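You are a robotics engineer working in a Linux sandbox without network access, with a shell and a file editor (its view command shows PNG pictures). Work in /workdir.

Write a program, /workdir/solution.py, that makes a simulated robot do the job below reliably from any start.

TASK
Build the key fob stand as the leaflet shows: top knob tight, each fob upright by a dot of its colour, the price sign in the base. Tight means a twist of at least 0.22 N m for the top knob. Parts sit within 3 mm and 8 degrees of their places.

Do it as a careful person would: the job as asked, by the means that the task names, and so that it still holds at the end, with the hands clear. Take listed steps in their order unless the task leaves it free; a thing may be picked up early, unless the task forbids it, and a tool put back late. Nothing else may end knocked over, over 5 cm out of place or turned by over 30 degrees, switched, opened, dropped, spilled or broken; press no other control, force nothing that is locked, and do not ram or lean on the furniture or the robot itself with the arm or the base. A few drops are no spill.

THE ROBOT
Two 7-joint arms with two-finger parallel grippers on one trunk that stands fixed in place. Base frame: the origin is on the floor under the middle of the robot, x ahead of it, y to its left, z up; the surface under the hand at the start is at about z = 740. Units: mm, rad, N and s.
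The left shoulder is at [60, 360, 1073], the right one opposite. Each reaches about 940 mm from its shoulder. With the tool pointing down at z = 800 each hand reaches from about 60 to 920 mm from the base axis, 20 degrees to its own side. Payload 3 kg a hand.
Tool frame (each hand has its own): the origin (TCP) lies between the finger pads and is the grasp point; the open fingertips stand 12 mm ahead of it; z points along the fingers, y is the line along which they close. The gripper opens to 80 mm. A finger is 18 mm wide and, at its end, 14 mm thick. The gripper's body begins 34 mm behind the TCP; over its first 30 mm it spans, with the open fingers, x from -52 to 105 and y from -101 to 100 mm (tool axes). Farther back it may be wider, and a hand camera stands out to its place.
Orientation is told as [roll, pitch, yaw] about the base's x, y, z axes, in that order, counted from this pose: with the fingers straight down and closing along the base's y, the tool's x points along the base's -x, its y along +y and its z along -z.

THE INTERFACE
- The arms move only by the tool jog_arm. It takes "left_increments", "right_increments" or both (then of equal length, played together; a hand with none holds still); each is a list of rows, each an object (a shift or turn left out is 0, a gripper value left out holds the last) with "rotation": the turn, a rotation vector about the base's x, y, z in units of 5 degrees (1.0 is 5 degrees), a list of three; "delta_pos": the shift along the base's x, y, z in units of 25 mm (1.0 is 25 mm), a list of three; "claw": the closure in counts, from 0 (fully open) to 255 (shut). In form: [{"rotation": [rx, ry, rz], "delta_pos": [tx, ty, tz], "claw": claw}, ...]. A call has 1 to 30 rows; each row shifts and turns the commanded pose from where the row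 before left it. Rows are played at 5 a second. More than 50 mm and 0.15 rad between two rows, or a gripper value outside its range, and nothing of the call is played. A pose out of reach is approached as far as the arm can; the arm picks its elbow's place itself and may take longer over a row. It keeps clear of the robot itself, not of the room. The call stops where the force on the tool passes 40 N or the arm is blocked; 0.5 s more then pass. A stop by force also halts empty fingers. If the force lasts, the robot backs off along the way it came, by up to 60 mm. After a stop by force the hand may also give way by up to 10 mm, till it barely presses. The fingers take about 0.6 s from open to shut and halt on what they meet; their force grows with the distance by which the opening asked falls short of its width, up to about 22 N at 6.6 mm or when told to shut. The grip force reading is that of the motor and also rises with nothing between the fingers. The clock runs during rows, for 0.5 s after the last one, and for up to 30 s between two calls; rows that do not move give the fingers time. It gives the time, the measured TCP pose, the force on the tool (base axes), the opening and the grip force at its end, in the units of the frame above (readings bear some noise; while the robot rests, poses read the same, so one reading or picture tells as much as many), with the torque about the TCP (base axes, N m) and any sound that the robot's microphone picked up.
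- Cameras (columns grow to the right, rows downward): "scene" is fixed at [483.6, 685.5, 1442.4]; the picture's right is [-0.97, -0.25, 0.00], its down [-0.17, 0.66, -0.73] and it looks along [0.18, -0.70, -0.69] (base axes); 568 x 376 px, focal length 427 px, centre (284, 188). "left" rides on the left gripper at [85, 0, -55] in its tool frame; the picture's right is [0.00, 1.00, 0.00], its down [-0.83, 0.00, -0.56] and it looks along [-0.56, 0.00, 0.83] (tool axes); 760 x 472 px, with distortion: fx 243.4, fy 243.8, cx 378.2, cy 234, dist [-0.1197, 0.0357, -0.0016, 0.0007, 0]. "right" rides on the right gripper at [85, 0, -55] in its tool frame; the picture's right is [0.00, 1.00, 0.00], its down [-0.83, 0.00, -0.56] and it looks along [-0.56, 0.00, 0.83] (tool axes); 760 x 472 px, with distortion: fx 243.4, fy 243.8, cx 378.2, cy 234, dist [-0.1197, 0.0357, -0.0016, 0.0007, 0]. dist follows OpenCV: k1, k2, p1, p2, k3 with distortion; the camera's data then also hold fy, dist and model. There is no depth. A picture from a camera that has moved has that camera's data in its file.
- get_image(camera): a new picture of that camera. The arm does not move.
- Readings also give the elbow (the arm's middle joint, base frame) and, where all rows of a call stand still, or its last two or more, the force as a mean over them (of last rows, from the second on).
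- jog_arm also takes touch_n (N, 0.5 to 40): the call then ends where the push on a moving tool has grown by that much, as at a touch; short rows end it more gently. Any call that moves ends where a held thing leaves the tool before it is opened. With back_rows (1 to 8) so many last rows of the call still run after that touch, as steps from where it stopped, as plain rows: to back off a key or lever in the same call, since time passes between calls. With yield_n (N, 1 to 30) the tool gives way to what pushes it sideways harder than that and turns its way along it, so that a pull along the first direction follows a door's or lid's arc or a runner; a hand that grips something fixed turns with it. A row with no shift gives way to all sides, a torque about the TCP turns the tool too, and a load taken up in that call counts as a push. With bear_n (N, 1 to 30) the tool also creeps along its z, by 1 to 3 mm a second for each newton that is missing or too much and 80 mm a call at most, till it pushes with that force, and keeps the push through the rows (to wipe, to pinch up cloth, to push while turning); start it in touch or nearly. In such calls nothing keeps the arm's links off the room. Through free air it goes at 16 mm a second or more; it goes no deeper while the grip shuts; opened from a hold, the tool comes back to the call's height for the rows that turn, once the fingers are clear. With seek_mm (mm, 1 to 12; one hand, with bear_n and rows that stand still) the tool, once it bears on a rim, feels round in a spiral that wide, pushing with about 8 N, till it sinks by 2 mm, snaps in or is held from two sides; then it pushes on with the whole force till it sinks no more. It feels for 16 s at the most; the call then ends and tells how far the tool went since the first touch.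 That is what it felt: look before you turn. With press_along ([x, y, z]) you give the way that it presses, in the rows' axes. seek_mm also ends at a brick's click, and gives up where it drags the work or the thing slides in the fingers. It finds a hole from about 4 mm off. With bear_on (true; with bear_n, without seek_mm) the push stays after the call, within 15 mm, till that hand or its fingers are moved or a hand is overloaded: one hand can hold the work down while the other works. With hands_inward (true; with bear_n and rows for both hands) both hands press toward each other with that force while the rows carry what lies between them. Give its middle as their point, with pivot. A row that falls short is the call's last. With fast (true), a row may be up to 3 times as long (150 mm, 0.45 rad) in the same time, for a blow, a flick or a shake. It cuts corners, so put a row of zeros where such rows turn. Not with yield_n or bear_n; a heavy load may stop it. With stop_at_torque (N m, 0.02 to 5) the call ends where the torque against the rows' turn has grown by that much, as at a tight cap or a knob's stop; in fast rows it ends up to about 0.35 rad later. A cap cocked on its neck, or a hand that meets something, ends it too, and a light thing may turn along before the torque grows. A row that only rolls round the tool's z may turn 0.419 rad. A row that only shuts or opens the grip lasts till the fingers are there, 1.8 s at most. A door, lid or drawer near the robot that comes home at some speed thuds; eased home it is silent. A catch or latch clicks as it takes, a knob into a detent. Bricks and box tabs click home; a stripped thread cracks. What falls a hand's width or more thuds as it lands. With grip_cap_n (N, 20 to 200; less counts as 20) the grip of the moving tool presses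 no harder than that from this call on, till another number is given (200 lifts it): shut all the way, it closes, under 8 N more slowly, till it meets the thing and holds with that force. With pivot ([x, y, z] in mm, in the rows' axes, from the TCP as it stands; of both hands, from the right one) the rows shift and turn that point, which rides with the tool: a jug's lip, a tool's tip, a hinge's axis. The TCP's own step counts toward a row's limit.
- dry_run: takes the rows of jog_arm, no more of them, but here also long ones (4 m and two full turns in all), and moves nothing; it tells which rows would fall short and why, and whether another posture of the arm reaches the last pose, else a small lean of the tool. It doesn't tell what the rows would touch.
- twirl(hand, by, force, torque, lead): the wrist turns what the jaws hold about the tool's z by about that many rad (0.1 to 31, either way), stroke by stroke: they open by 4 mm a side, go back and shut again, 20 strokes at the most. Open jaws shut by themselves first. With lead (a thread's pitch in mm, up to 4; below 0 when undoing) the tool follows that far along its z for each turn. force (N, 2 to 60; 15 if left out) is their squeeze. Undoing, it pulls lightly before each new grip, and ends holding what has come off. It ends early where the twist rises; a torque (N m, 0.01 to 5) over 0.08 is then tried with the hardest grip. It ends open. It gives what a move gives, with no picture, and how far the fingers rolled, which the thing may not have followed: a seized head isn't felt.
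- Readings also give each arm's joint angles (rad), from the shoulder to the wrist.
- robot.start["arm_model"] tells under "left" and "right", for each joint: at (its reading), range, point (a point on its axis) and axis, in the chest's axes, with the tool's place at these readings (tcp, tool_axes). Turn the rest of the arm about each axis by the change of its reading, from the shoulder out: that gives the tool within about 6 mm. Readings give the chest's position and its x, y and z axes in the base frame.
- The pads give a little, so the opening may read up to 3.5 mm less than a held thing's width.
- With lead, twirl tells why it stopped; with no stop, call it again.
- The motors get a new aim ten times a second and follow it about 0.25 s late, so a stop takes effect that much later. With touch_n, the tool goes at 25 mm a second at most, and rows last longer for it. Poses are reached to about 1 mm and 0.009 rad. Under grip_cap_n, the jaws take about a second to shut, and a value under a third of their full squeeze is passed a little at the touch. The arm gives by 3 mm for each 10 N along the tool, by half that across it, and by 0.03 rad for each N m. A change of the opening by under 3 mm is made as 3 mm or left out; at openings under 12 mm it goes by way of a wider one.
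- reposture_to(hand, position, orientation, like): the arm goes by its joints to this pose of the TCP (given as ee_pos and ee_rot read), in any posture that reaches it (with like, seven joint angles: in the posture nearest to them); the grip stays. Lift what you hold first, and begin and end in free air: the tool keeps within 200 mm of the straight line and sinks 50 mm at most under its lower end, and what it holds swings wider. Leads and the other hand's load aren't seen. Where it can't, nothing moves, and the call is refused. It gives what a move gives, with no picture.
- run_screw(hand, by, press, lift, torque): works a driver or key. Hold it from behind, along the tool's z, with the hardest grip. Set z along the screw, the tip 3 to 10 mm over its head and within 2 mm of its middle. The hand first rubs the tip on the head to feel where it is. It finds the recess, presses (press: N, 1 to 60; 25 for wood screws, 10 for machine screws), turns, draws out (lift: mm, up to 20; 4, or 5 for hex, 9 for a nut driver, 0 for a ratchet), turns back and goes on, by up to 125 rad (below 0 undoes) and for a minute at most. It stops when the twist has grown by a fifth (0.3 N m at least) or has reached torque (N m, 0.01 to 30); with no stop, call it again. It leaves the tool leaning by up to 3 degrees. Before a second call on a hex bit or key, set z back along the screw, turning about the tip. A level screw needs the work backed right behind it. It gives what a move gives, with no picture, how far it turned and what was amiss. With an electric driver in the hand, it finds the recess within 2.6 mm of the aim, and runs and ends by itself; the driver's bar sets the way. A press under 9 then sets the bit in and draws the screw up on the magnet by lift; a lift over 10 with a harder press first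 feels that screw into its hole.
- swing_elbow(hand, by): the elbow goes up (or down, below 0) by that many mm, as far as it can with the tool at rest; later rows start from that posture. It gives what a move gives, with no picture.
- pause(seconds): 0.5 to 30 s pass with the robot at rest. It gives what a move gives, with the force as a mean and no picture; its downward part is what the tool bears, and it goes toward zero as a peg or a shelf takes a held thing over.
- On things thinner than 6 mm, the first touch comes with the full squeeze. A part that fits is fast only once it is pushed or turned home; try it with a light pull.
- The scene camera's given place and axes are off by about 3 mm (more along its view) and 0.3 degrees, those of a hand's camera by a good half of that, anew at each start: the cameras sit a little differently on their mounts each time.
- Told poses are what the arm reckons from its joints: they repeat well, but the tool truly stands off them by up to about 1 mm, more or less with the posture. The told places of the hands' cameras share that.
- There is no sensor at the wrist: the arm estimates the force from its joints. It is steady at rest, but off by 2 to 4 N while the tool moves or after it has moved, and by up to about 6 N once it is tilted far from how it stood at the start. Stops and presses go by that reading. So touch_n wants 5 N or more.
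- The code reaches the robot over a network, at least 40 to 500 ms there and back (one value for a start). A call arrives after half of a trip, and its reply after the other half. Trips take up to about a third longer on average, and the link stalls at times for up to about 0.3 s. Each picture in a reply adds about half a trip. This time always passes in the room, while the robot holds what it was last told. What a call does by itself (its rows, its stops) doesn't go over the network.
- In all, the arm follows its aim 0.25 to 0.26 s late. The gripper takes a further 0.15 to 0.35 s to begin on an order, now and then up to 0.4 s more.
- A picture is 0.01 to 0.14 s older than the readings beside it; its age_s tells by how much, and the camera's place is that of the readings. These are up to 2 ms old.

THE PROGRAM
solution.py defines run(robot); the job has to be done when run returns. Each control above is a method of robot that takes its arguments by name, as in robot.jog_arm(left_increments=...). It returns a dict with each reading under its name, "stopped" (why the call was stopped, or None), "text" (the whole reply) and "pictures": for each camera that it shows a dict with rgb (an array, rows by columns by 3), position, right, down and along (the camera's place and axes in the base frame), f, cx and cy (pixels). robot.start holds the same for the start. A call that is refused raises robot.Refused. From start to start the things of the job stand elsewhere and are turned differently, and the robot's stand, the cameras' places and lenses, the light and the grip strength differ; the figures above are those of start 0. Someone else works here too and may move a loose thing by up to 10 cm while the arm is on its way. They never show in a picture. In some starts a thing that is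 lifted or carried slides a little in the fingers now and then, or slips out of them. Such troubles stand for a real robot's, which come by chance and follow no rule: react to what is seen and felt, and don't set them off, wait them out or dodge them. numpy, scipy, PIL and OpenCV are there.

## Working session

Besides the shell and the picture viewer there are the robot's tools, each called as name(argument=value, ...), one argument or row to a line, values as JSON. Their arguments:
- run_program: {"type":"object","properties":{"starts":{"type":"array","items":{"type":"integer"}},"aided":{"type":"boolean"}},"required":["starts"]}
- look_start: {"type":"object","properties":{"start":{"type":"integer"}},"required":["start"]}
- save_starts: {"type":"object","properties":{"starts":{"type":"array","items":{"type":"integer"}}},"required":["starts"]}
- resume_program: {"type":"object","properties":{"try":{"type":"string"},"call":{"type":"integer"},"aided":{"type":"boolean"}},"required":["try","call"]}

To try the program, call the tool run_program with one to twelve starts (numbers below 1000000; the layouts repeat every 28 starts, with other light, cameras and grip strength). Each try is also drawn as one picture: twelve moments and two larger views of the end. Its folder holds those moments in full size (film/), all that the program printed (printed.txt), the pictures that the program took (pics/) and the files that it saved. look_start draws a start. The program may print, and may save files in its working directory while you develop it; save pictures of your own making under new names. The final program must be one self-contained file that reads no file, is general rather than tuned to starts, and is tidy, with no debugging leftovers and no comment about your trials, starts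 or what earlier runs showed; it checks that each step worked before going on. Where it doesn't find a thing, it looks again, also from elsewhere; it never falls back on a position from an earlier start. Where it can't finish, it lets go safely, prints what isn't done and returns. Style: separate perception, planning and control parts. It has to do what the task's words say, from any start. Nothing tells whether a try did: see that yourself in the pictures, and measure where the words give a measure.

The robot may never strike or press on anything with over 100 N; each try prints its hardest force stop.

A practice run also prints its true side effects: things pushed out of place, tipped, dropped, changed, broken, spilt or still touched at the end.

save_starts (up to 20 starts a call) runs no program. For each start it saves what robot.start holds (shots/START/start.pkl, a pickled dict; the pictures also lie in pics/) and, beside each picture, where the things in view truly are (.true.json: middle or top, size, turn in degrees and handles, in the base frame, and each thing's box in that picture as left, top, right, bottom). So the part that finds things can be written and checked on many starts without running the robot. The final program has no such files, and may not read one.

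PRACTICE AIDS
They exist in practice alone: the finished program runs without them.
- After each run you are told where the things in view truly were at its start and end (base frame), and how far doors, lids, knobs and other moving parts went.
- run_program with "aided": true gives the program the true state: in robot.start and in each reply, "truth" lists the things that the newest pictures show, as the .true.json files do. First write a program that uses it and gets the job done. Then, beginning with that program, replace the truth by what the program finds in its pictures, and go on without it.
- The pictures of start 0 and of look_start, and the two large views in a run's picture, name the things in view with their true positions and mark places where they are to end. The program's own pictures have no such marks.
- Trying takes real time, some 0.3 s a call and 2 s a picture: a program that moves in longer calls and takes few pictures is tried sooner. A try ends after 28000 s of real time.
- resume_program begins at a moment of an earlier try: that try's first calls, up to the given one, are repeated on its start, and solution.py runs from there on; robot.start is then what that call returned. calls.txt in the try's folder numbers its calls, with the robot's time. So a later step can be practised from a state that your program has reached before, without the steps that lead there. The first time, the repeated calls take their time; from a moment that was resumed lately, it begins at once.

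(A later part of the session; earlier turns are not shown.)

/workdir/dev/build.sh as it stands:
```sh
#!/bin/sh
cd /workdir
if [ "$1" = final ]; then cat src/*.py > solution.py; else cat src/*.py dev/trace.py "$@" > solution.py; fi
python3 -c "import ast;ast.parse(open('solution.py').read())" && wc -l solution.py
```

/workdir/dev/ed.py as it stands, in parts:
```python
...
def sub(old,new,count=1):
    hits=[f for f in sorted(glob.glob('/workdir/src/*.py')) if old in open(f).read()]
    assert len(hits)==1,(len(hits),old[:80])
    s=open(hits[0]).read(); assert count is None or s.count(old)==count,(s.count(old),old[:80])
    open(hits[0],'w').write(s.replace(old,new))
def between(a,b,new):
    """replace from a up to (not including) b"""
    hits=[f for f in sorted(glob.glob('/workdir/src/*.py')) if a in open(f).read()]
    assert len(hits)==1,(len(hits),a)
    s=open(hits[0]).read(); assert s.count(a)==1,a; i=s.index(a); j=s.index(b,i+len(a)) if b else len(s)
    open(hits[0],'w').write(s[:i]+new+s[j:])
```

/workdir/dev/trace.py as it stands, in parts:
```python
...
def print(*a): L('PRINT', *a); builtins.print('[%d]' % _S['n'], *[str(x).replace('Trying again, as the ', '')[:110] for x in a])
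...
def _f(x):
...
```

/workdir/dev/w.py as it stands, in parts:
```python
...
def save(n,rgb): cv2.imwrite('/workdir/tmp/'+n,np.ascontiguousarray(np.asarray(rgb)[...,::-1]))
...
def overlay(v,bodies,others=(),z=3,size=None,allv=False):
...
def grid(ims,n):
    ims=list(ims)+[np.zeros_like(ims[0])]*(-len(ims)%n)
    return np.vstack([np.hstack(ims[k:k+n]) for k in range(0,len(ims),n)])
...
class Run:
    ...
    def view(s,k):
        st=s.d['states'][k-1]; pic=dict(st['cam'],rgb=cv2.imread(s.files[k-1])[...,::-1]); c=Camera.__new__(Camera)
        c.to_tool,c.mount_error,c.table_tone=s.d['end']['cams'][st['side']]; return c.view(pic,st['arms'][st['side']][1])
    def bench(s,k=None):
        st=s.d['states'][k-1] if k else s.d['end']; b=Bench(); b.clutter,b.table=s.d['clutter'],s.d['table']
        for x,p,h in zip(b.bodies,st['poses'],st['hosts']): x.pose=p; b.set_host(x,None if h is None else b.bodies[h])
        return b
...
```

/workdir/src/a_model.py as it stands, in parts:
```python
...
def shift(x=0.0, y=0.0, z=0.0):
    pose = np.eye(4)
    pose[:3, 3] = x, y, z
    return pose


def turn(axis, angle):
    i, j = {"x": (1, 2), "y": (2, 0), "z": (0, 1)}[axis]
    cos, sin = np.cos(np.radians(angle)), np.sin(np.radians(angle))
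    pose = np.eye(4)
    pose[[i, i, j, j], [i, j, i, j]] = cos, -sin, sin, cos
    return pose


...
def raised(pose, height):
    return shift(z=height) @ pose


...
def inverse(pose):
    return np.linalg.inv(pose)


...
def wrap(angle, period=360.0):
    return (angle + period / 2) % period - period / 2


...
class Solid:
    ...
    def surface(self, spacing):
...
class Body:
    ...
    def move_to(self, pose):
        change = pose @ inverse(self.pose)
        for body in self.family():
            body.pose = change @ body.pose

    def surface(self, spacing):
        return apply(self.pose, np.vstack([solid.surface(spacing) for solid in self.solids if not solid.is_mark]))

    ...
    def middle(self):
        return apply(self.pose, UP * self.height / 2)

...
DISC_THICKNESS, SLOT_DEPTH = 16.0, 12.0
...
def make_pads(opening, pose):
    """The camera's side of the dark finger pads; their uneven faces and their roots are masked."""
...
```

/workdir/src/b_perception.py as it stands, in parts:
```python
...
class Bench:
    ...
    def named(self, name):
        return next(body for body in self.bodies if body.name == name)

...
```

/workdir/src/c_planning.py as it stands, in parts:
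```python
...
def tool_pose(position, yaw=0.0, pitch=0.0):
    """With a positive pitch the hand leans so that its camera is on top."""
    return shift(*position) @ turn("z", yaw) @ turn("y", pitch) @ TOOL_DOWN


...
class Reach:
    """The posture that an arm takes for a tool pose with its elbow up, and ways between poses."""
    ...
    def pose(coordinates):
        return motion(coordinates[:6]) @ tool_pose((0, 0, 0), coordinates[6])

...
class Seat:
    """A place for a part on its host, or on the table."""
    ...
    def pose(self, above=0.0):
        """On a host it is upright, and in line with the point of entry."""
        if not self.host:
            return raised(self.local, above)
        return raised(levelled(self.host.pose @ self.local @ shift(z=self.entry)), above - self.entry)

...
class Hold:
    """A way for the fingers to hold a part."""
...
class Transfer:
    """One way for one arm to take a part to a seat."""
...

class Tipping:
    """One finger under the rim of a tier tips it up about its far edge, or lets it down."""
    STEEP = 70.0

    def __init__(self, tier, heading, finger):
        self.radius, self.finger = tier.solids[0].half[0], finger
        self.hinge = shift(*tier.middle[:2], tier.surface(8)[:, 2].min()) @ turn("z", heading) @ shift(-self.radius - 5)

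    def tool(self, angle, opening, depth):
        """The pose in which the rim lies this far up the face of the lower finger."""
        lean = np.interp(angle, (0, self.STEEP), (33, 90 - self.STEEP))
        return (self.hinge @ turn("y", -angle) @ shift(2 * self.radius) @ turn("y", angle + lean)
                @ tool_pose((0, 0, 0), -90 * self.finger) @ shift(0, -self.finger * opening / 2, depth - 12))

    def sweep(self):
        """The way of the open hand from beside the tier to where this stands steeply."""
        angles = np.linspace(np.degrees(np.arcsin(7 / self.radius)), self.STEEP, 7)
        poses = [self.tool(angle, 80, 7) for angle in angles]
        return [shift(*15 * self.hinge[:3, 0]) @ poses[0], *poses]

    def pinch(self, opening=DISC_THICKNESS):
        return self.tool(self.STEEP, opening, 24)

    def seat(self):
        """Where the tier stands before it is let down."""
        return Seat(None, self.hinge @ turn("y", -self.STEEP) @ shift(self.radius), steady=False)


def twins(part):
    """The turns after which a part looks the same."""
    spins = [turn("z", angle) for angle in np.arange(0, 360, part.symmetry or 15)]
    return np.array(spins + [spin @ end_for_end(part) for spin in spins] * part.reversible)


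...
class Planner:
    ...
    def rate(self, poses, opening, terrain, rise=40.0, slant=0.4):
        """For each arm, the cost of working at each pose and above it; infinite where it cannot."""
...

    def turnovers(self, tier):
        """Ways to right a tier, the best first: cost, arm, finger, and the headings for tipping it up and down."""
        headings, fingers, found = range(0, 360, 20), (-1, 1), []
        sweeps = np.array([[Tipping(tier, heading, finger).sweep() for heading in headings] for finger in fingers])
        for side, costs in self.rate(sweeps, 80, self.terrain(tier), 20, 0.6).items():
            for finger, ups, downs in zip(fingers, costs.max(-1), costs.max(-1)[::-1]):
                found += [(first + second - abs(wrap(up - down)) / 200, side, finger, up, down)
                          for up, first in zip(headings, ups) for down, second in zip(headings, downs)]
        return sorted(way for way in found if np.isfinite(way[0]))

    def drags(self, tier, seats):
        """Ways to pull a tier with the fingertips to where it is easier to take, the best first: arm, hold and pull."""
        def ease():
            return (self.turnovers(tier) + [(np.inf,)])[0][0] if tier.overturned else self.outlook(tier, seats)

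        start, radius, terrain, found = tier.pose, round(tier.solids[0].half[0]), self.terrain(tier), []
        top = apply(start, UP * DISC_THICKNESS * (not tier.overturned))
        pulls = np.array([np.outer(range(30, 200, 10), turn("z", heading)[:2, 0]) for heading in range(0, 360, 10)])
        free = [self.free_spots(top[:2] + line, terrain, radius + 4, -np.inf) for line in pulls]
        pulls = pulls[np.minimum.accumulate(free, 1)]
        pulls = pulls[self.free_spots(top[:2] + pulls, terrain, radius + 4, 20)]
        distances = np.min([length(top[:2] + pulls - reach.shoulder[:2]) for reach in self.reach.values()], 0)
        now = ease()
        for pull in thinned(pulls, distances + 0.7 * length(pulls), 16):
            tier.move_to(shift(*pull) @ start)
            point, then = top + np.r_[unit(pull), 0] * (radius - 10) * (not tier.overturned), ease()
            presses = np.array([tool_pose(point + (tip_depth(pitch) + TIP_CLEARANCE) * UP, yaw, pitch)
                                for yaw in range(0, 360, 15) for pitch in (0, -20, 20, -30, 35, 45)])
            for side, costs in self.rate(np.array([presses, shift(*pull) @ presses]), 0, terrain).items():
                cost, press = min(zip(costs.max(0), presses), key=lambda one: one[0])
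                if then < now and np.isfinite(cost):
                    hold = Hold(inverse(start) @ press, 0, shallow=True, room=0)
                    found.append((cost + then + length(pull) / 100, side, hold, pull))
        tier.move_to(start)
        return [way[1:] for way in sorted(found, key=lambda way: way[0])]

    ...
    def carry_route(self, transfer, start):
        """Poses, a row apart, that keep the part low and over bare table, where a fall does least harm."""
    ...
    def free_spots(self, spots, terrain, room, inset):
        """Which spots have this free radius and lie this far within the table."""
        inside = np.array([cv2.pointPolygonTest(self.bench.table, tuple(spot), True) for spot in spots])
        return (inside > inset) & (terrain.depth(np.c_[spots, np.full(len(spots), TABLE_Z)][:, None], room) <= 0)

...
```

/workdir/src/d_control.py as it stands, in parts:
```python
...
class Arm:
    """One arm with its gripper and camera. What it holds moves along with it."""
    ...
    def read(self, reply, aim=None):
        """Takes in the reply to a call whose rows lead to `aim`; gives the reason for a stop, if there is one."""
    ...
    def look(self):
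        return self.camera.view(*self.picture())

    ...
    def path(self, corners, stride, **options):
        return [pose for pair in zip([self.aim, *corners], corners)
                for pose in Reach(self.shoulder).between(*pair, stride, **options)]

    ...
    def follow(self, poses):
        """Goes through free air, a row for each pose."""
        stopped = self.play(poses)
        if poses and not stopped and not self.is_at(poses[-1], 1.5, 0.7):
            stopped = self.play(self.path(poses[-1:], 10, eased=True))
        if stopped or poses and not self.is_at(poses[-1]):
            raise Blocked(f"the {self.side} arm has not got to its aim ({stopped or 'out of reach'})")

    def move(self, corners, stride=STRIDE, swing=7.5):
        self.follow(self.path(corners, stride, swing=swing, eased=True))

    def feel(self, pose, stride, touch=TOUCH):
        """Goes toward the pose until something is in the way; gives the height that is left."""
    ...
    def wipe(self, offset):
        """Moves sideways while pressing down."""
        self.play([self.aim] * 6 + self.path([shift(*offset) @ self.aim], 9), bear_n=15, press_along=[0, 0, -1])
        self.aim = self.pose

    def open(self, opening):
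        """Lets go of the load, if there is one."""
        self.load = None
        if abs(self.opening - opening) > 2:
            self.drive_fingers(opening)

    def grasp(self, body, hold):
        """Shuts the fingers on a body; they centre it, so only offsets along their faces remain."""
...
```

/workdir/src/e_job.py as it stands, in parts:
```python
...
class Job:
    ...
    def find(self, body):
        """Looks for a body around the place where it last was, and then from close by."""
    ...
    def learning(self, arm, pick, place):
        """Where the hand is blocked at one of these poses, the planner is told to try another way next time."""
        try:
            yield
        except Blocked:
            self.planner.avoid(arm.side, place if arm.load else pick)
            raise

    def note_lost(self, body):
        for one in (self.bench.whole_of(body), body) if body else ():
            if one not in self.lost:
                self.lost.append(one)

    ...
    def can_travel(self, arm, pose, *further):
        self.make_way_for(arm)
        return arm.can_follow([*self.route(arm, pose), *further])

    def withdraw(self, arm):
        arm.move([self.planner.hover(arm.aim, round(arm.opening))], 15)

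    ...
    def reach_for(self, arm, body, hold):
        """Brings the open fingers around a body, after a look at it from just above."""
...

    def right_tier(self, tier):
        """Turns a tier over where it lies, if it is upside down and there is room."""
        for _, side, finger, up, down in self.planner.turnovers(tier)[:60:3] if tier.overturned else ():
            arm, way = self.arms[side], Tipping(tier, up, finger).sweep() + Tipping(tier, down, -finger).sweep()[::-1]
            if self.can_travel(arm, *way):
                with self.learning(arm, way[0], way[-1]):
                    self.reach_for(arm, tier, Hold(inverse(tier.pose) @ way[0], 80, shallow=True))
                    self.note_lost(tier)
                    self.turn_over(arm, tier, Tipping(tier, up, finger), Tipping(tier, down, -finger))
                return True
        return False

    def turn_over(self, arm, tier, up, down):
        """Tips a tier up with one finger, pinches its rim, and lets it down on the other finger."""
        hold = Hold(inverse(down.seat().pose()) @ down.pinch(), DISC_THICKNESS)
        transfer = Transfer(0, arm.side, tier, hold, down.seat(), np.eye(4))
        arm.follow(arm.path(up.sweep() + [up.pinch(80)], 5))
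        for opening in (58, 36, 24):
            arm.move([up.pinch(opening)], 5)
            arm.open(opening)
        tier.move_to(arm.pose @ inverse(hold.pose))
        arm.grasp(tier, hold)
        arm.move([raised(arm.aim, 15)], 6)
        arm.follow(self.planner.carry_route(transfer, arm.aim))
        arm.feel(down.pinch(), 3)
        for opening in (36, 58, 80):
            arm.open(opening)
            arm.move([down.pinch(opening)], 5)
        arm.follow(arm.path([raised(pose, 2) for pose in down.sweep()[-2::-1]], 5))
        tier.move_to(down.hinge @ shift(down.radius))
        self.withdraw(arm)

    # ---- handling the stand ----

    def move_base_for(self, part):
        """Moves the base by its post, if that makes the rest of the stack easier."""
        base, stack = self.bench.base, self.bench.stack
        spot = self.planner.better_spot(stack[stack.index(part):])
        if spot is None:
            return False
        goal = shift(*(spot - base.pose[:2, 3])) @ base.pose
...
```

```bash
cd /workdir && cat dev/mkresume.py; cat dev/trace.py; ls runs | tail -20; cat runs/034*/printed.txt | cut -c1-200 | tail -40
```

```text
"""mkresume.py RUN PIC 'code run instead of the survey' ['stop condition']: builds solution.py for resume_program"""
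import sys,pickle,base64,zlib,os,glob
run,k,code=sys.argv[1],int(sys.argv[2]),sys.argv[3]; stop=sys.argv[4] if len(sys.argv)>4 else 'False'
d=pickle.load(open(f'/workdir/runs/{run}/states.pkl','rb')); st=d['states'][k-1]; st.pop('cam'); st['cams']=d['end']['cams']
s0=pickle.load(open('/workdir/shots/0/start.pkl','rb'))
for p in s0['pictures'].values(): p.pop('rgb')
blob=base64.b64encode(zlib.compress(pickle.dumps((s0,st,d['clutter'],d['table']))))
open('/workdir/tmp/resume.py','w').write(f'''
import base64, zlib
_s0, _st, _clutter, _table = pickle.loads(zlib.decompress(base64.b64decode({blob!r})))
_spy = _Spy.__init__
def _spy2(s, r): _spy(s, r); s.start = _s0 | {{a: b for a, b in r.start.items() if a != 'pictures'}}
_Spy.__init__ = _spy2
def _lay(job, part, attitudes):
    """stages a part: sets it down gently in one of these attitudes"""
    t = job.choose(job.planner.transfers(part, job.planner.table_seats(part, attitudes)))
    job.carry_out(job.arms[t.side], t); job.note_lost(part)
def _lying(part): return [a for a in resting_attitudes(part, True) if tilt(a[0]) > 6]
def _restore(job):
    b = job.bench; b.clutter, b.table = _clutter, _table
    for x, p, h in zip(b.bodies, _st['poses'], _st['hosts']): x.pose = p; b.set_host(x, None if h is None else b.bodies[h])
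    for s, a in job.arms.items(): a.camera.to_tool, a.camera.mount_error, a.camera.table_tone = _st['cams'][s]
    for i, x in enumerate(b.bodies):
        if x in b.parts and i not in _st['todo']: job.seated[x] = min(job.seats[x.name], key=lambda s: length(s.pose()[:3, 3] - x.pose[:3, 3]))
    job.knob_tight = _st['tight']
    exec({code!r}, globals() | dict(job=job, b=b))
Job.survey = _restore
_next = Job.next_step
def _next2(job):
    b = job.bench
    if {stop}: raise KeyboardInterrupt
    _next(job)
Job.next_step = _next2
_build = Job.build
def _build2(job):
    try: _build(job)
    except KeyboardInterrupt: print('practice step done')
Job.build = _build2
''')
os.system('/workdir/dev/build.sh /workdir/tmp/resume.py')


# ---- dev tracing ----
import builtins, pickle, time, traceback, sys, warnings
warnings.filterwarnings("ignore", "Gimbal")
np.set_printoptions(precision=1, suppress=True, linewidth=250)
_log = open('log.txt', 'w'); _T0 = time.time(); _S = dict(t=0, n=0, job=None, depth=0, pics=0)
def L(*a): builtins.print('%4d %5.0f' % (_S['n'], _S['t']), ' ' * _S['depth'], *a, file=_log, flush=True)
def print(*a): L('PRINT', *a); builtins.print('[%d]' % _S['n'], *[str(x).replace('Trying again, as the ', '')[:110] for x in a])
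def _p(T): return np.r_[T[:3, 3], Rotation.from_matrix(T[:3, :3]).as_euler('xyz', degrees=True)]
def _f(x):
    if isinstance(x, np.ndarray): return str(_p(x @ TOOL_DOWN if x[2, 2] < -0.3 else x)) if x.shape == (4, 4) else str(x)
    if isinstance(x, Body): return x.name
    if isinstance(x, Hold): return 'H(%s z%s w%.0f+%.0f%s)' % (x.pose[:3, 3], x.pose[:3, 2], x.width, x.room, ' shallow' * bool(x.shallow))
    if isinstance(x, Arm): return x.side
    if isinstance(x, Transfer): return 'T(%s %s c%.1f pick%s place%s drop%.0f)' % (x.side, x.part.name, x.cost, _f(x.pick_pose()), _f(x.place_pose()), x.drop) + _f(x.hold) * x.part.tipped + ' relay' * (not x.seat.host)
    if isinstance(x, (list, tuple)): return '[' + ','.join(_f(y) for y in x[:3]) + (',..%d]' % len(x) if len(x) > 3 else ']')
    if isinstance(x, (float, np.floating)): return '%.2f' % x
    if isinstance(x, (str, int, bool, np.bool_, np.integer, type(None))): return str(x)
    return type(x).__name__
def _wrap(cls, name, enter=True):
    f = getattr(cls, name, None)
    if f is None: return
    def g(self, *a, **k):
        if enter: L('>', name, *[_f(x) for x in a][:0 if name == 'choose' else 9])
        _S['depth'] += 1
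        try: r = f(self, *a, **k)
        finally: _S['depth'] -= 1
        if not enter: L('=', name, *[_f(x) for x in a][:0 if name == 'choose' else 1], '->', _f(r))
        return r
    setattr(cls, name, g)
for _n in 'survey tighten_knob find shift_stand finish inspect'.split(): _wrap(Job, _n)
_wrap(Job, 'choose', False)
for _n in 'feel run_down wring'.split(): _wrap(Arm, _n, False)
for _n in 'survey'.split(): _wrap(Bench, _n, False)
for _n in 'better_spot stand_goal'.split(): _wrap(Planner, _n, False)
_search = Bench.search
def _search2(self, body, views, *a):
    r = _search(self, body, views, *a); L('search', body.name, 'pic', _S['pics'], len(views), r, body.middle, 'z', np.round(body.pose[:3, 2], 2).tolist(), 'xz %.2f' % body.pose[2, 0], _f(self.host_of(body))); return r
Bench.search = _search2
_fit = fit
def fit(body, views, others, spread, frame=None):
    pose, support = _fit(body, views, others, spread, frame)
    who = sys._getframe(1).f_code.co_name
    if who not in ('sightings', 'sighting', 'calibrate'):
        o, s = step_between(body.pose, pose)
        if frame is not None: o, s = o @ frame[:3, :3], s @ frame[:3, :3]
        L('fit', who, body.name, 'pic', _S['pics'], _p(pose), 'd', np.array2string(np.r_[o, s], precision=2), 'sup %.2f' % support,
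          'pres', _f(presence(body, views, others)) if who != 'grip_seen' else '')
    return pose, support
def _state():
    j = _S['job']; b = j.bench
    return dict(poses=[x.pose for x in b.bodies], hosts=[b.bodies.index(b.host_of(x)) if b.host_of(x) else None for x in b.bodies],
                cams={s: (a.camera.to_tool, a.camera.mount_error, a.camera.table_tone) for s, a in j.arms.items()},
                arms={s: (a.pose, a.opening, b.bodies.index(a.load) if a.load else None, a.grip) for s, a in j.arms.items()},
                todo=[b.bodies.index(x) for x in j.to_place], tight=j.knob_tight, n=_S['n'], pic=_S['pics'])
_init = Job.__init__
def _init2(self, robot): _S['job'] = self; _init(self, robot)
Job.__init__ = _init2
_states = []
class _Spy:
    def __init__(s, r): s._r = r; s.start = r.start; s.Refused = r.Refused
    def __getattr__(s, name):
        def call(**k):
            try: d = getattr(s._r, name)(**k)
            except s.Refused as e: L('REFUSED', name, e); raise
            _S['n'] += 1; _S['t'] = d.get('t', _S['t'])
            side = k.get('hand') or k.get('camera') or ('left' if 'left_increments' in k else 'right')
            if name == 'get_image':
                _S['pics'] += 1; st = _state(); st['side'] = side
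                st['cam'] = {a: b for a, b in d['pictures'][side].items() if a != 'rgb'}; _states.append(st); L('pic', _S['pics'], side)
            elif name == 'dry_run':
                if 'fall short' in d['text'] or _S['n'] < 40: L('dry', len(k[side + '_increments']), d['text'][:250])
            else:
                g = lambda key: np.array(d[side + '_' + key])
                L(name[:3], side[0], len(k.get(side + '_increments', ())), {a: b for a, b in k.items() if 'incr' not in a and a not in ('hand', 'position', 'orientation', 'like')} or '', g('ee_pos'), np.degrees(g('ee_rot')),
                  'F', g('contact_force'), 'Tz %.2f' % g('wrist_torque')[2], 'w', g('width'), 'q', np.array2string(g('joint angles'), precision=3), (d['stopped'] or '')[:110], d.get('heard', ''),
                  [l for l in d['text'].split('\n') if not l.startswith(('left', 'right', 'chest', 't:'))] if name == 'twirl' else '')
                if d.get('heard'): _S.setdefault('heard', []).append((_S['n'], str(d['heard'])[:25]))
            return d
        return call
_run = run
def run(robot):
    try: _run(_Spy(robot))
    except Exception: L(traceback.format_exc()); builtins.print(traceback.format_exc()[-700:])
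    finally:
        b = _S['job'].bench
        pickle.dump(dict(states=_states, clutter=b.clutter, table=b.table, end=_state()), open('states.pkl', 'wb'))
        builtins.print('calls', _S['n'], 'pics', _S['pics'], 'sim', _S['t'], 'real %.0f' % (time.time() - _T0), 'heard', [n for n, _ in _S.get('heard', [])])
mock12
mock13
mock14
mock15
mock16
mock17
mock18
mock19
mock2
mock20
mock21
mock22
mock23
mock3
mock4
mock5
mock6
mock7
mock8
mock9
[0] [ 820.8 -347.6  779.3   31.7    0.   -50. ] [ 820.2 -347.9  779.4   31.6    0.   -49.8]
[12] practice step done
[14] Not done: small tier not in place, orange sleeve not in place, knob not in place, red fob not in place, red fo
calls 14 pics 6 sim 382.4 real 92 heard []
```

```bash
cd /workdir && cat dev/ed.py && cat > tmp/e1.py <<'EOF'
exec(open('/workdir/dev/ed.py').read())
between('class Tipping:', 'def twins(part):', '''class Tipping:
    """One finger under the rim of a tier tips it up about its far edge, or lets it down."""
    STEEP = 70.0
    # So that the rim stays on the finger, this pushes the tier along: by so many mm at each stage, from flat to steep.
    PUSHES = {"up": (5, 12, 15, 17, 17, 17, 17), "down": (6, 4, 2, 1, 0, 0, 0)}

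    def __init__(self, tier, way, heading, finger):
        self.radius, self.pushes, self.finger = tier.solids[0].half[0], self.PUSHES[way], finger
        self.ground = shift(*tier.middle[:2], tier.surface(8)[:, 2].min()) @ turn("z", heading)

    def tier_pose(self, angle, push):
        return self.ground @ shift(-self.radius - push) @ turn("y", -angle) @ shift(self.radius)

    def tool(self, angle, push, opening, depth):
        """The pose in which the rim lies this far up the face of the lower finger."""
        lean = np.interp(angle, (0, self.STEEP), (33, 90 - self.STEEP))
        return (self.tier_pose(angle, push) @ shift(self.radius) @ turn("y", angle + lean)
                @ tool_pose((0, 0, 0), -90 * self.finger) @ shift(0, -self.finger * opening / 2, depth - 12))

    def sweep(self):
        """The way of the open hand from beside the tier to where this stands steeply."""
        angles = np.linspace(np.degrees(np.arcsin(7 / self.radius)), self.STEEP, len(self.pushes))
        return [self.tool(angle, push, 80, 7) for angle, push in [(angles[0], -10), *zip(angles, self.pushes)]]

    def pinch(self, opening=DISC_THICKNESS):
        return self.tool(self.STEEP, self.pushes[-1], opening, 24)

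    def seat(self):
        """Where the tier stands before it is let down."""
        return Seat(None, self.tier_pose(self.STEEP, self.pushes[-1]), steady=False)


''')
between('    def turnovers(self, tier):', '    def drags(', '''    def turnovers(self, tier):
        """Ways to right a tier, the best first: cost, arm, finger, and the headings for tipping it up and down."""
        headings, terrain, found = range(0, 360, 20), self.terrain(tier), []
        for finger in (-1, 1):
            ups = [Tipping(tier, "up", heading, finger) for heading in headings]
            downs = [Tipping(tier, "down", heading, -finger) for heading in headings]
            sweeps = np.array([[tipping.sweep() for tipping in row] for row in (ups, downs)])
            ends = np.array([up.tier_pose(0, up.pushes[-1])[:2, 3] for up in ups])
            free = self.free_spots(ends, terrain, round(ups[0].radius), -ups[0].radius / 2)
            for side, costs in self.rate(sweeps, 80, terrain, 20, 0.6).items():
                found += [(costs[0, up].max() + costs[1, down].max() - abs(wrap(headings[up] - headings[down])) / 200,
                           side, finger, headings[up], headings[down])
                          for up in np.flatnonzero(free) for down in range(len(headings))]
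        return sorted(way for way in found if np.isfinite(way[0]))

''')
between('    def right_tier(self, tier):', '    # ---- handling the stand ----', '''    def right_tier(self, tier):
        """Turns a tier over where it lies, if it is upside down and there is room."""
        for _, side, finger, first, second in self.planner.turnovers(tier)[:60:3] if tier.overturned else ():
            def tippings():
                return Tipping(tier, "up", first, finger), Tipping(tier, "down", second, -finger)

            arm, (up, down) = self.arms[side], tippings()
            way = up.sweep() + down.sweep()[::-1]
            if self.can_travel(arm, *way):
                with self.learning(arm, way[0], way[-1]):
                    self.reach_for(arm, tier, Hold(inverse(tier.pose) @ way[0], 80, shallow=True))
                    self.note_lost(tier)
                    self.turn_over(arm, tier, *tippings())
                return True
        return False

    def turn_over(self, arm, tier, up, down):
        """Tips a tier up with one finger, pinches its rim, and lets it down on the other finger."""
        hold = Hold(inverse(down.seat().pose()) @ down.pinch(), DISC_THICKNESS)
        transfer = Transfer(0, arm.side, tier, hold, down.seat(), np.eye(4))
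        arm.follow(arm.path([raised(pose, 1.5) for pose in up.sweep()] + [up.pinch(80)], 4))
        for opening in (58, 36, 24):
            arm.move([up.pinch(opening)], 5)
            arm.open(opening)
        tier.move_to(arm.pose @ inverse(hold.pose))
        arm.grasp(tier, hold)
        arm.move([raised(arm.aim, 15)], 6)
        arm.follow(self.planner.carry_route(transfer, arm.aim))
        arm.feel(down.pinch(), 3)
        for opening in (36, 58, 80):
            arm.open(opening)
            arm.move([down.pinch(opening)], 5)
        arm.follow(arm.path([raised(pose, 2) for pose in down.sweep()[-2::-1]], 5))
        tier.move_to(down.ground)
        self.withdraw(arm)

''')
sub('''bear_n=15, press_along=[0, 0, -1])
        self.aim = self.pose
''','''bear_n=15, press_along=[0, 0, -1])
''')
EOF
python3 tmp/e1.py; grep -n "turn_over\|choose\|PRINT\|search" runs/033_start82/log.txt | cut -c1-200 | head -20; grep -n "def table\|self.table" src/b_perception.py
```

```text
import glob
def sub(old,new,count=1):
    hits=[f for f in sorted(glob.glob('/workdir/src/*.py')) if old in open(f).read()]
    assert len(hits)==1,(len(hits),old[:80])
    s=open(hits[0]).read(); assert count is None or s.count(old)==count,(s.count(old),old[:80])
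    open(hits[0],'w').write(s.replace(old,new))
def between(a,b,new):
    """replace from a up to (not including) b"""
    hits=[f for f in sorted(glob.glob('/workdir/src/*.py')) if a in open(f).read()]
    assert len(hits)==1,(len(hits),a)
    s=open(hits[0]).read(); assert s.count(a)==1,a; i=s.index(a); j=s.index(b,i+len(a)) if b else len(s)
    open(hits[0],'w').write(s[:i]+new+s[j:])
8:   6   262   search small tier pic 2 2 True [ 898.3 -265.   755. ] z [-0.0, -0.0, -1.0] xz -0.00 None
18:  15   281   search small tier pic 5 3 True [ 898.2 -265.2  755. ] z [-0.0, 0.0, -1.0] xz -0.00 None
19:  15   281  = choose -> None
20:  15   281  = choose -> None
42:  32   324   search small tier pic 8 2 True [ 846.7 -325.7  755. ] z [-0.0, -0.0, -1.0] xz -0.00 None
52:  41   339   search small tier pic 11 3 True [ 846.7 -325.9  755. ] z [-0.0, 0.0, -1.0] xz -0.00 None
53:  41   339  = choose -> None
54:  41   339  = choose -> None
75:  59   386  PRINT Trying again, as the fingers have missed the small tier.
82:  66   396   search small tier pic 14 2 True [ 856.  -316.9  755. ] z [-0.0, -0.0, -1.0] xz -0.00 None
89:  75   411   search small tier pic 17 3 True [ 855.8 -317.2  755. ] z [-0.0, 0.0, -1.0] xz -0.00 None
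90:  75   411  = choose -> None
91:  75   411  = choose -> None
112:  93   458  PRINT Trying again, as the fingers have missed the small tier.
119: 100   468   search small tier pic 20 2 True [ 858.3 -305.5  755. ] z [-0.0, 0.0, -1.0] xz -0.00 None
126: 109   483   search small tier pic 23 3 True [ 858.5 -305.6  755. ] z [-0.0, 0.0, -1.0] xz -0.00 None
127: 109   483  = choose -> None
128: 109   483  = choose -> None
149: 127   529  PRINT Trying again, as the fingers have missed the small tier.
156: 134   539   search small tier pic 26 2 True [ 865.6 -294.5  755. ] z [-0.0, -0.0, -1.0] xz -0.00 None
42:        self.table_tone = np.float32(table_tone)
62:        return np.stack([(red + green + blue) / 3, red - green, green - blue], -1) - self.table_tone
90:        self.mount_error, self.table_tone = np.zeros(3), np.zeros(3)
94:        return View(picture, hand, self.mount_error, self.table_tone)
110:        self.table_tone = np.percentile(tones, 30, axis=0)
112:            apart = length(tones[:, 1:] - self.table_tone[1:])
113:            self.table_tone = np.median(tones[apart <= np.percentile(apart, 40)], 0)
496:        self.table = None       # an outline within which there surely is table
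530:            self.table = outline(np.vstack([thing.surface(10) for thing in things]))
```

```bash
cd /workdir && cat > tmp/code.txt <<'EOF'
def test(job=job,b=b):
    arm=job.arms['right']; t=b.named('small tier'); f=-1 if arm.pose[2,1]>0 else 1
    ways=[w for w in job.planner.turnovers(t) if w[1]=='right' and w[2]==f and w[3]==220]
    print(ways[:2])
    up=Tipping(t,'up',220,f); down=Tipping(t,'down',ways[0][4],-f)
    _fo=Arm.follow
    def fo(s,p):
        if len(p)>30 and not s.load:
            k=len(p)//3; _fo(s,p[:k]); s.look(); _fo(s,p[k:2*k]); s.look(); p=p[2*k:]
        _fo(s,p); s.look()
    Arm.follow=fo
    try: job.turn_over(arm,t,up,down)
    finally: Arm.follow=_fo
    job.find(t)
test()
EOF
python3 dev/mkresume.py 033_start82 12 "$(cat tmp/code.txt)" True
```

```text
2437 solution.py
```

resume_program(
  try="033_start82",
  call=165,
)

```text
start 82: the program ran to its end; ended at 397 s after 19 calls; force stops 0; side effects: none; picture: runs/035_start82/film.png
truly, at the start (base frame, mm): stand base middle [783.0, -149.0, 847.0], turned -107.0 degrees; short sleeve middle [625.0, -117.0, 750.0], turned 84.0 degrees; long sleeve middle [612.0, -207.0, 767.0], turned 72.0 degrees; orange sleeve middle [716.0, 71.0, 762.0], turned 57.0 degrees; large tier middle [882.0, 98.0, 755.0], turned 75.0 degrees; small tier middle [806.0, -350.0, 755.0], turned -80.0 degrees; red key fob middle [586.0, -316.0, 778.0], turned -103.0 degrees; blue key fob middle [572.0, -376.0, 778.0], turned -103.0 degrees; red key fob middle [625.0, -325.0, 778.0], turned -103.0 degrees; blue key fob middle [612.0, -385.0, 778.0], turned -103.0 degrees; red key fob middle [664.0, -333.0, 778.0], turned -103.0 degrees; blue key fob middle [651.0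, -394.0, 778.0], turned -103.0 degrees; red key fob middle [703.0, -342.0, 778.0], turned -103.0 degrees; blue key fob middle [690.0, -403.0, 778.0], turned -103.0 degrees; green key fob middle [559.0, -437.0, 778.0], turned -103.0 degrees; green key fob middle [598.0, -446.0, 778.0], turned -103.0 degrees
truly, at the end (base frame, mm): stand base middle [712.0, -68.0, 847.0], turned -107.0 degrees; long sleeve middle [741.0, -77.0, 841.0], turned 76.0 degrees; orange sleeve middle [716.0, 71.0, 762.0], turned 57.0 degrees; large tier middle [740.0, -77.0, 799.0], turned 73.0 degrees; small tier middle [868.0, -309.0, 755.0], turned 178.0 degrees; red key fob middle [586.0, -316.0, 778.0], turned -103.0 degrees; blue key fob middle [572.0, -376.0, 778.0], turned -103.0 degrees; red key fob middle [625.0, -325.0, 778.0], turned -103.0 degrees; blue key fob middle [612.0, -385.0, 778.0], turned -103.0 degrees; red key fob middle [664.0, -333.0, 778.0], turned -103.0 degrees; blue key fob middle [651.0, -394.0, 778.0], turned -103.0 degrees; red key fob middle [703.0, -342.0, 778.0], turned -103.0 degrees; blue key fob middle [690.0, -403.0, 778.0], turned -103.0 degrees; green key fob middle [559.0, -437.0, 778.0], turned -103.0 degrees; green key fob middle [598.0, -446.0, 778.0], turned -103.0 degrees; green key fob middle [637.0, -454.0, 778.0], turned -103.0 degrees
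[0] [(np.float64(7.478766222987554), 'right', -1, 220, 140), (np.float64(8.877324249770309), 'right', -1, 220, 220
[17] Stopped, as the fingers have missed the small tier.
[19] Not done: small tier not in place, orange sleeve not in place, knob not in place, red fob not in place, red fo
calls 19 pics 6 sim 396.5 real 26 heard []
```

```bash
cd /workdir && cut -c1-170 runs/035_start82/log.txt | head -30; cat dev/pics.py; python3 dev/pics.py 035_start82 1:7 200
```

```text
   0     0  PRINT [(np.float64(7.478766222987554), 'right', -1, 220, 140), (np.float64(8.877324249770309), 'right', -1, 220, 220)]
   1   369  jog r 15  [ 848.8 -324.5  811.7] [ 28.4   0.1 -50.3] F [ 0.5  0.2 -1. ] Tz -0.14 w 79.6 q [-0.101  0.965  0.166  1.398  0.445  0.445  0.476]   
   2   369  pic 1 right
   3   373  jog r 15  [ 875.3 -301.9  849.4] [ 23.4  -0.2 -50. ] F [ 1.7  0.8 -1.2] Tz -0.01 w 79.6 q [0.01  0.997 0.049 1.199 0.342 0.646 0.66 ]   
   4   373  pic 2 right
   5   377  jog r 16  [ 905.6 -277.   848.8] [ 20.1  -0.1 -50.1] F [1.4 0.  0.4] Tz 0.05 w 79.6 q [ 0.068  1.206 -0.003  0.801  0.272  0.866  0.792]   
   6   377  pic 3 right
   7   379  jog r 6  [ 897.8 -283.5  844.7] [ 20.2  -0.1 -50.1] F [ 2.6  0.  -0.3] Tz 0.11 w 79.6 q [0.061 1.15  0.002 0.915 0.283 0.81  0.766]   
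   8   379  pic 4 right
   9   381  jog r 1  [ 897.8 -283.7  844.4] [ 20.2  -0.1 -50.1] F [ 2.5  0.  -0.2] Tz 0.13 w 57.6 q [0.059 1.15  0.002 0.913 0.283 0.81  0.766]   
  10   383  jog r 6  [ 889.5 -290.4  840.4] [ 19.9   0.1 -50.1] F [ 1.9  0.7 -0.8] Tz -0.01 w 57.6 q [0.052 1.11  0.005 0.997 0.29  0.777 0.747]   
  11   383  pic 5 right
  12   385  jog r 1  [ 889.5 -290.2  840.3] [ 19.8   0.1 -50.1] F [ 2.   0.7 -0.8] Tz 0.00 w 35.6 q [0.052 1.11  0.005 0.995 0.29  0.777 0.747]   
  13   387  jog r 5  [ 885.1 -294.2  839.2] [ 19.9   0.1 -50.1] F [ 1.2  0.7 -1. ] Tz 0.03 w 35.6 q [0.047 1.089 0.009 1.038 0.295 0.757 0.735]   
  14   387  pic 6 right
  15   388  jog r 1  [ 885.  -294.2  838.8] [ 19.8   0.1 -50.1] F [ 1.2  0.6 -1.1] Tz 0.03 w 24.7 q [0.047 1.089 0.007 1.038 0.295 0.757 0.735]   
  16   390  jog r 1  [ 885.  -294.2  838.8] [ 19.8   0.1 -50.1] F [ 1.2  0.6 -1.1] Tz 0.04 w 0.0 q [0.047 1.089 0.007 1.038 0.295 0.757 0.735]   
  17   391  jog r 1  [ 885.  -294.2  838.8] [ 19.8   0.1 -50.1] F [ 1.2  0.6 -1.1] Tz 0.04 w 30.1 q [0.047 1.089 0.007 1.038 0.295 0.757 0.735]   
  17   391  PRINT Stopped, as the fingers have missed the small tier.
  17   391  > finish
  18   391   dry 13 every row is in reach
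  19   396   jog r 22  [ 389.5 -538.8 1079.7] [ 0.3 -0.3  0.2] F [0.7 0.3 0.3] Tz -0.13 w 30.1 q [-0.281 -0.557 -0.202  2.583 -0.112  1.107 -0.407]   
  19   396  PRINT Not done: small tier not in place, orange sleeve not in place, knob not in place, red fob not in place, red fob not in place, red fob not in place, red 
exec(open('/workdir/dev/w.py').read())
r=Run(sys.argv[1]); ims=[]
for k in eval('np.r_[%s]'%sys.argv[2]):
    v=r.view(k); ims.append(crop(v,v.hand.pose[:3,3],int(sys.argv[4]) if len(sys.argv)>4 else 360,float(sys.argv[3])))
save('a.png',grid(ims,3 if len(ims)<7 else 4))
```

View /workdir/tmp/a.png

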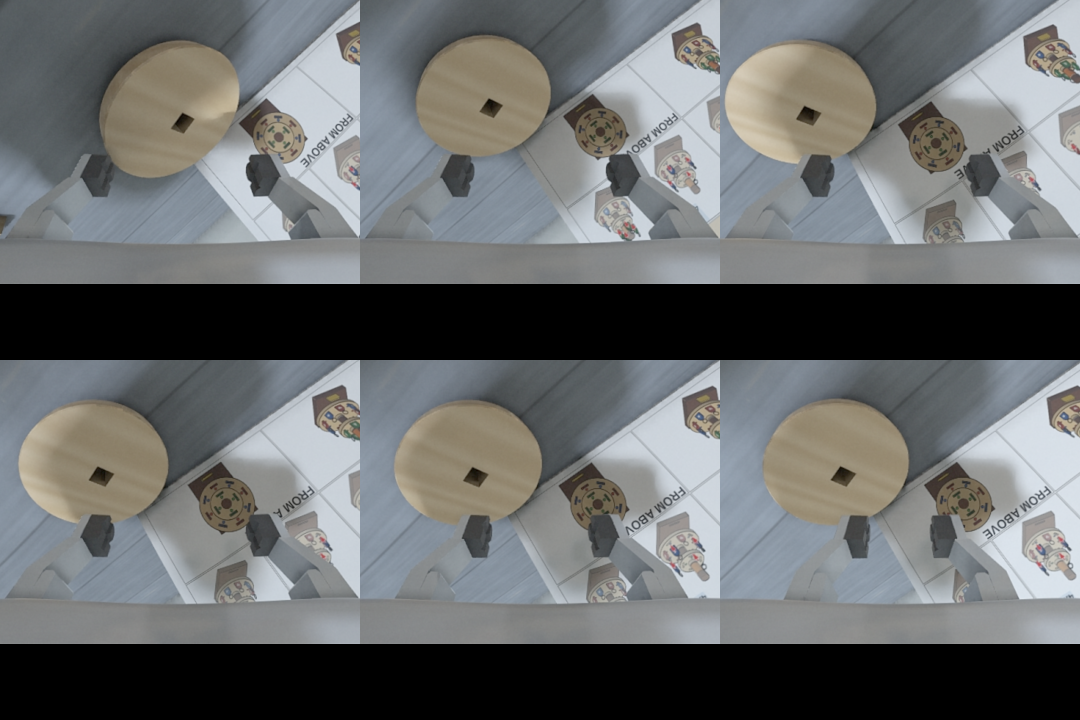

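```bash
cd /workdir && cat dev/w.py | head -60
```

```text
import sys,pickle,json,glob,time,numpy as np,cv2
np.set_printoptions(precision=2,suppress=True,linewidth=200)
for _f in sorted(glob.glob('/workdir/src/*.py')): exec(compile(open(_f).read(),_f,'exec'),globals())
def save(n,rgb): cv2.imwrite('/workdir/tmp/'+n,np.ascontiguousarray(np.asarray(rgb)[...,::-1]))
def gam(im,g=0.7): return (255*(np.clip(im,0,255)/255.)**g).astype(np.uint8)
M3={'left':[-1.84,.76,-4.37,-2.02,.5,.54],'right':[-1.11,1.66,4.73,.04,.29,-2.67]}
def tool(l):
    T=np.eye(4); T[:3,:3]=l['R']; T[:3,3]=l['p']; return T
def view3(l,tone=(4.6,-.06,-.1)):
    v=View(l['pic'],make_hand(l['w'],tool(l)),np.zeros(3),np.array(tone,np.float32)); m=np.array(M3[l['side']])
    v.origin=v.origin+v.axes.T@m[:3]; v.axes=Rotation.from_rotvec(m[3:]/1000).as_matrix().T@v.axes; return v
def overlay(v,bodies,others=(),z=3,size=None,allv=False):
    if allv: P=np.vstack([apply(b.pose,s.edges(1.5,apply(inverse(b.pose),v.origin))[0]) for b in bodies for s in b.solids])
    else: P=visible_edges(v,bodies,Scene(list(bodies)+[o for o in others if o not in bodies]+[v.hand]))[0]
    uv=v.project(P); uv=uv[v.shows(uv)]
    c=(uv.min(0)+uv.max(0))/2 if len(uv) else np.array([380,236.])
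    if size: z=min(8,size/(np.ptp(uv,axis=0).max()+20)) if len(uv) else 1; w=h=size
    else: w,h=(int(k*z) for k in v.rgb.shape[1::-1]); c=np.array(v.rgb.shape[1::-1])/2
    A=np.array([[z,0,w/2-z*c[0]],[0,z,h/2-z*c[1]]])
    im=gam(cv2.warpAffine(v.rgb,A,(w,h),flags=cv2.INTER_CUBIC),0.6)
    for p in uv*z+A[:,2]: cv2.circle(im,(int(round(p[0])),int(round(p[1]))),1,(255,255,0),-1)
    return im
def grid(ims,n):
    ims=list(ims)+[np.zeros_like(ims[0])]*(-len(ims)%n)
    return np.vstack([np.hstack(ims[k:k+n]) for k in range(0,len(ims),n)])
def truth(layout):
    T={}
    for c in ('scene','left','right'):
        for t in json.load(open(f'/workdir/shots/{layout%28}/pics/000_{c}.true.json'))['things']:
            l=T.setdefault(t['name'],[])
            if not any(np.allclose(t['centre'],o['centre'],atol=2) for o in l): l.append(t)
    return T
def at(x,y,yaw=0,z=740): return shift(x,y,z)@turn('z',yaw)
def show(T): return np.r_[T[:3,3],Rotation.from_matrix(T[:3,:3]).as_euler('xyz',degrees=True)]
def survey(s):
    S=pickle.load(open(f'/workdir/data/survey{s}.pkl','rb')); st=pickle.load(open(f'/workdir/shots/{s%28}/start.pkl','rb')); V=[]
    for side in ('left','right'):
        c=Camera(st['pictures'][side],tool(dict(p=st[side+'_ee_pos'],R=Rotation.from_euler('xyz',st[side+'_ee_rot']).as_matrix()@np.diag([-1.,1,-1]))))
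        sh=[(l['pic'],l['w']) for l in S if l['side']==side]; c.calibrate(sh); V+=[c.view(*x) for x in sh]
    return V
def kit(): return [make_base(),make_rack(),make_tier('large tier',190),make_tier('small tier',112),make_holder(),make_sleeve('orange sleeve','orange',44),make_sleeve('long sleeve','walnut',54),make_sleeve('short sleeve','walnut',20),make_knob()]
def render(v,bodies):
    px=np.stack(np.meshgrid(np.arange(760),np.arange(472)),-1)
    flat=cv2.undistortPointsIter(((px-v.centre)/v.focal).reshape(-1,1,2),np.eye(3),v.distortion,None,None,(3,30,1e-7))
    d,c=Scene(bodies).cast(v.origin,unit(np.c_[flat[:,0],np.ones(len(flat))])@v.axes); return d.reshape(472,760),c.reshape(472,760)
def world(s):
    P=pickle.load(open(f'/workdir/data/poses{s}.pkl','rb')); K=kit()
    for b in K: b.move_to(P[b.name])
    return K
SH={'left':np.array([60,360,1073.]),'right':np.array([60,-360,1073.])}
def ang(T): return Rotation.from_matrix((T@TOOL_DOWN)[:3,:3]).as_euler('xyz',degrees=True).round().astype(int)[1:]
def desc(t): return f"{t.side[0]} c{t.cost:.1f} {ang(t.pick_pose())}>{ang(t.place_pose(0))[1]} d{t.drop:.0f}"
class Run:
    def __init__(s,name):
        s.dir=sorted(glob.glob(f'/workdir/runs/*{name}'))[-1]; s.d=pickle.load(open(s.dir+'/states.pkl','rb'))
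        s.files=[f for f in sorted(glob.glob(s.dir+'/pics/*.png')) if not f.split('/')[-1].startswith('000')]
        s.files=s.files[len(s.files)-len(s.d['states']):]
    def view(s,k):
        st=s.d['states'][k-1]; pic=dict(st['cam'],rgb=cv2.imread(s.files[k-1])[...,::-1]); c=Camera.__new__(Camera)
        c.to_tool,c.mount_error,c.table_tone=s.d['end']['cams'][st['side']]; return c.view(pic,st['arms'][st['side']][1])
```

```bash
cd /workdir && cat > tmp/t.py <<'EOF'
exec(open('/workdir/dev/w.py').read())
r=Run('035_start82'); ims=[]
for k in (1,2):
    v=r.view(k); B=r.bench(k); t=B.named('small tier'); p0=t.pose.copy()
    up=Tipping(t,'up',220,-1)
    t.move_to(shift(868-846.7,-309+325.9)@p0); ims.append(overlay(v,[t,make_pads(80,v.hand.pose)],size=520,allv=True))
    if k==1:
        t.move_to(up.tier_pose(24.5,14)@shift(z=16)@turn('x',180)); ims.append(overlay(v,[t,make_pads(80,v.hand.pose)],size=520,allv=True))
save('a.png',grid(ims[:2],2))
EOF
python3 tmp/t.py
```

```text
(no output)
```

View /workdir/tmp/a.png

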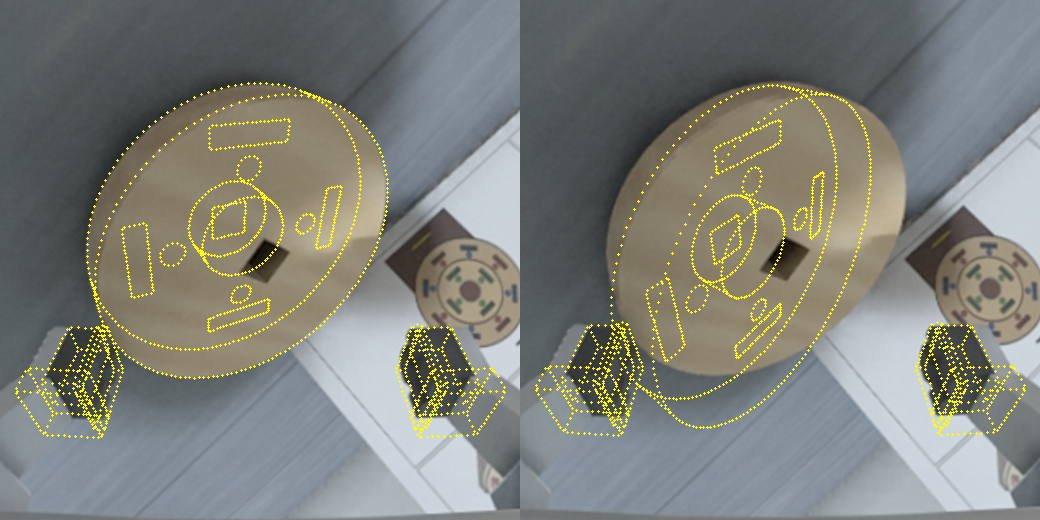

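```bash
cd /workdir && cat > tmp/e1.py <<'EOF'
exec(open('/workdir/dev/ed.py').read())
sub("lean = np.interp(angle, (0, self.STEEP), (33, 90 - self.STEEP))","lean = np.interp(angle, (8, 15, 30, self.STEEP), (23, 43, 43, 90 - self.STEEP))")
sub("terrain, 20, 0.6).items()","terrain, 20, 0.75).items()")
sub("[raised(pose, 1.5) for pose in up.sweep()]","[raised(pose, 1) for pose in up.sweep()]")
EOF
python3 tmp/e1.py
cat > tmp/code.txt <<'EOF'
def test(job=job,b=b):
    arm=job.arms['right']; t=b.named('small tier'); f=-1 if arm.pose[2,1]>0 else 1
    print(job.planner.turnovers(t)[:1])
    up=Tipping(t,'up',220,f)
    arm.move([raised(arm.aim,8),raised(up.sweep()[0],8)])
    left=arm.feel(raised(up.sweep()[0],-3),1.5)-3; print('left',left,_f(arm.pose))
    t.move_to(raised(t.pose,left+0.5)); arm.move([raised(arm.aim,0.5)])
    up=Tipping(t,'up',220,f); S=[raised(p,1) for p in up.sweep()]
    arm.move([S[0]],4)
    for p in [S[1],Reach(arm.shoulder).between(S[1],S[2],100,11)[0]]+S[2:6]:
        arm.follow(arm.path([p],4)); arm.look()
test()
EOF
python3 dev/mkresume.py 033_start82 12 "$(cat tmp/code.txt)" True
```

```text
2437 solution.py
```

resume_program(
  try="033_start82",
  call=165,
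)

```text
start 82: the program ran to its end; ended at 391 s after 19 calls; force stops 0; side effects: none; picture: runs/036_start82/film.png
truly, at the start (base frame, mm): stand base middle [783.0, -149.0, 847.0], turned -107.0 degrees; short sleeve middle [625.0, -117.0, 750.0], turned 84.0 degrees; long sleeve middle [612.0, -207.0, 767.0], turned 72.0 degrees; orange sleeve middle [716.0, 71.0, 762.0], turned 57.0 degrees; large tier middle [882.0, 98.0, 755.0], turned 75.0 degrees; small tier middle [806.0, -350.0, 755.0], turned -80.0 degrees; red key fob middle [586.0, -316.0, 778.0], turned -103.0 degrees; blue key fob middle [572.0, -376.0, 778.0], turned -103.0 degrees; red key fob middle [625.0, -325.0, 778.0], turned -103.0 degrees; blue key fob middle [612.0, -385.0, 778.0], turned -103.0 degrees; red key fob middle [664.0, -333.0, 778.0], turned -103.0 degrees; blue key fob middle [651.0, -394.0, 778.0], turned -103.0 degrees; red key fob middle [703.0, -342.0, 778.0], turned -103.0 degrees; blue key fob middle [690.0, -403.0, 778.0], turned -103.0 degrees; green key fob middle [559.0, -437.0, 778.0], turned -103.0 degrees; green key fob middle [598.0, -446.0, 778.0], turned -103.0 degrees
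truly, at the end (base frame, mm): 
[0] [(np.float64(2.5221219753889508), 'right', -1, 260, 140)]
[2] left -1.231769392737533 [ 824.3 -345.3  773.    22.9   -0.3  -50.2]
[17] practice step done
[19] Not done: small tier not in place, orange sleeve not in place, knob not in place, red fob not in place, red fo
calls 19 pics 6 sim 390.9 real 27 heard []
```

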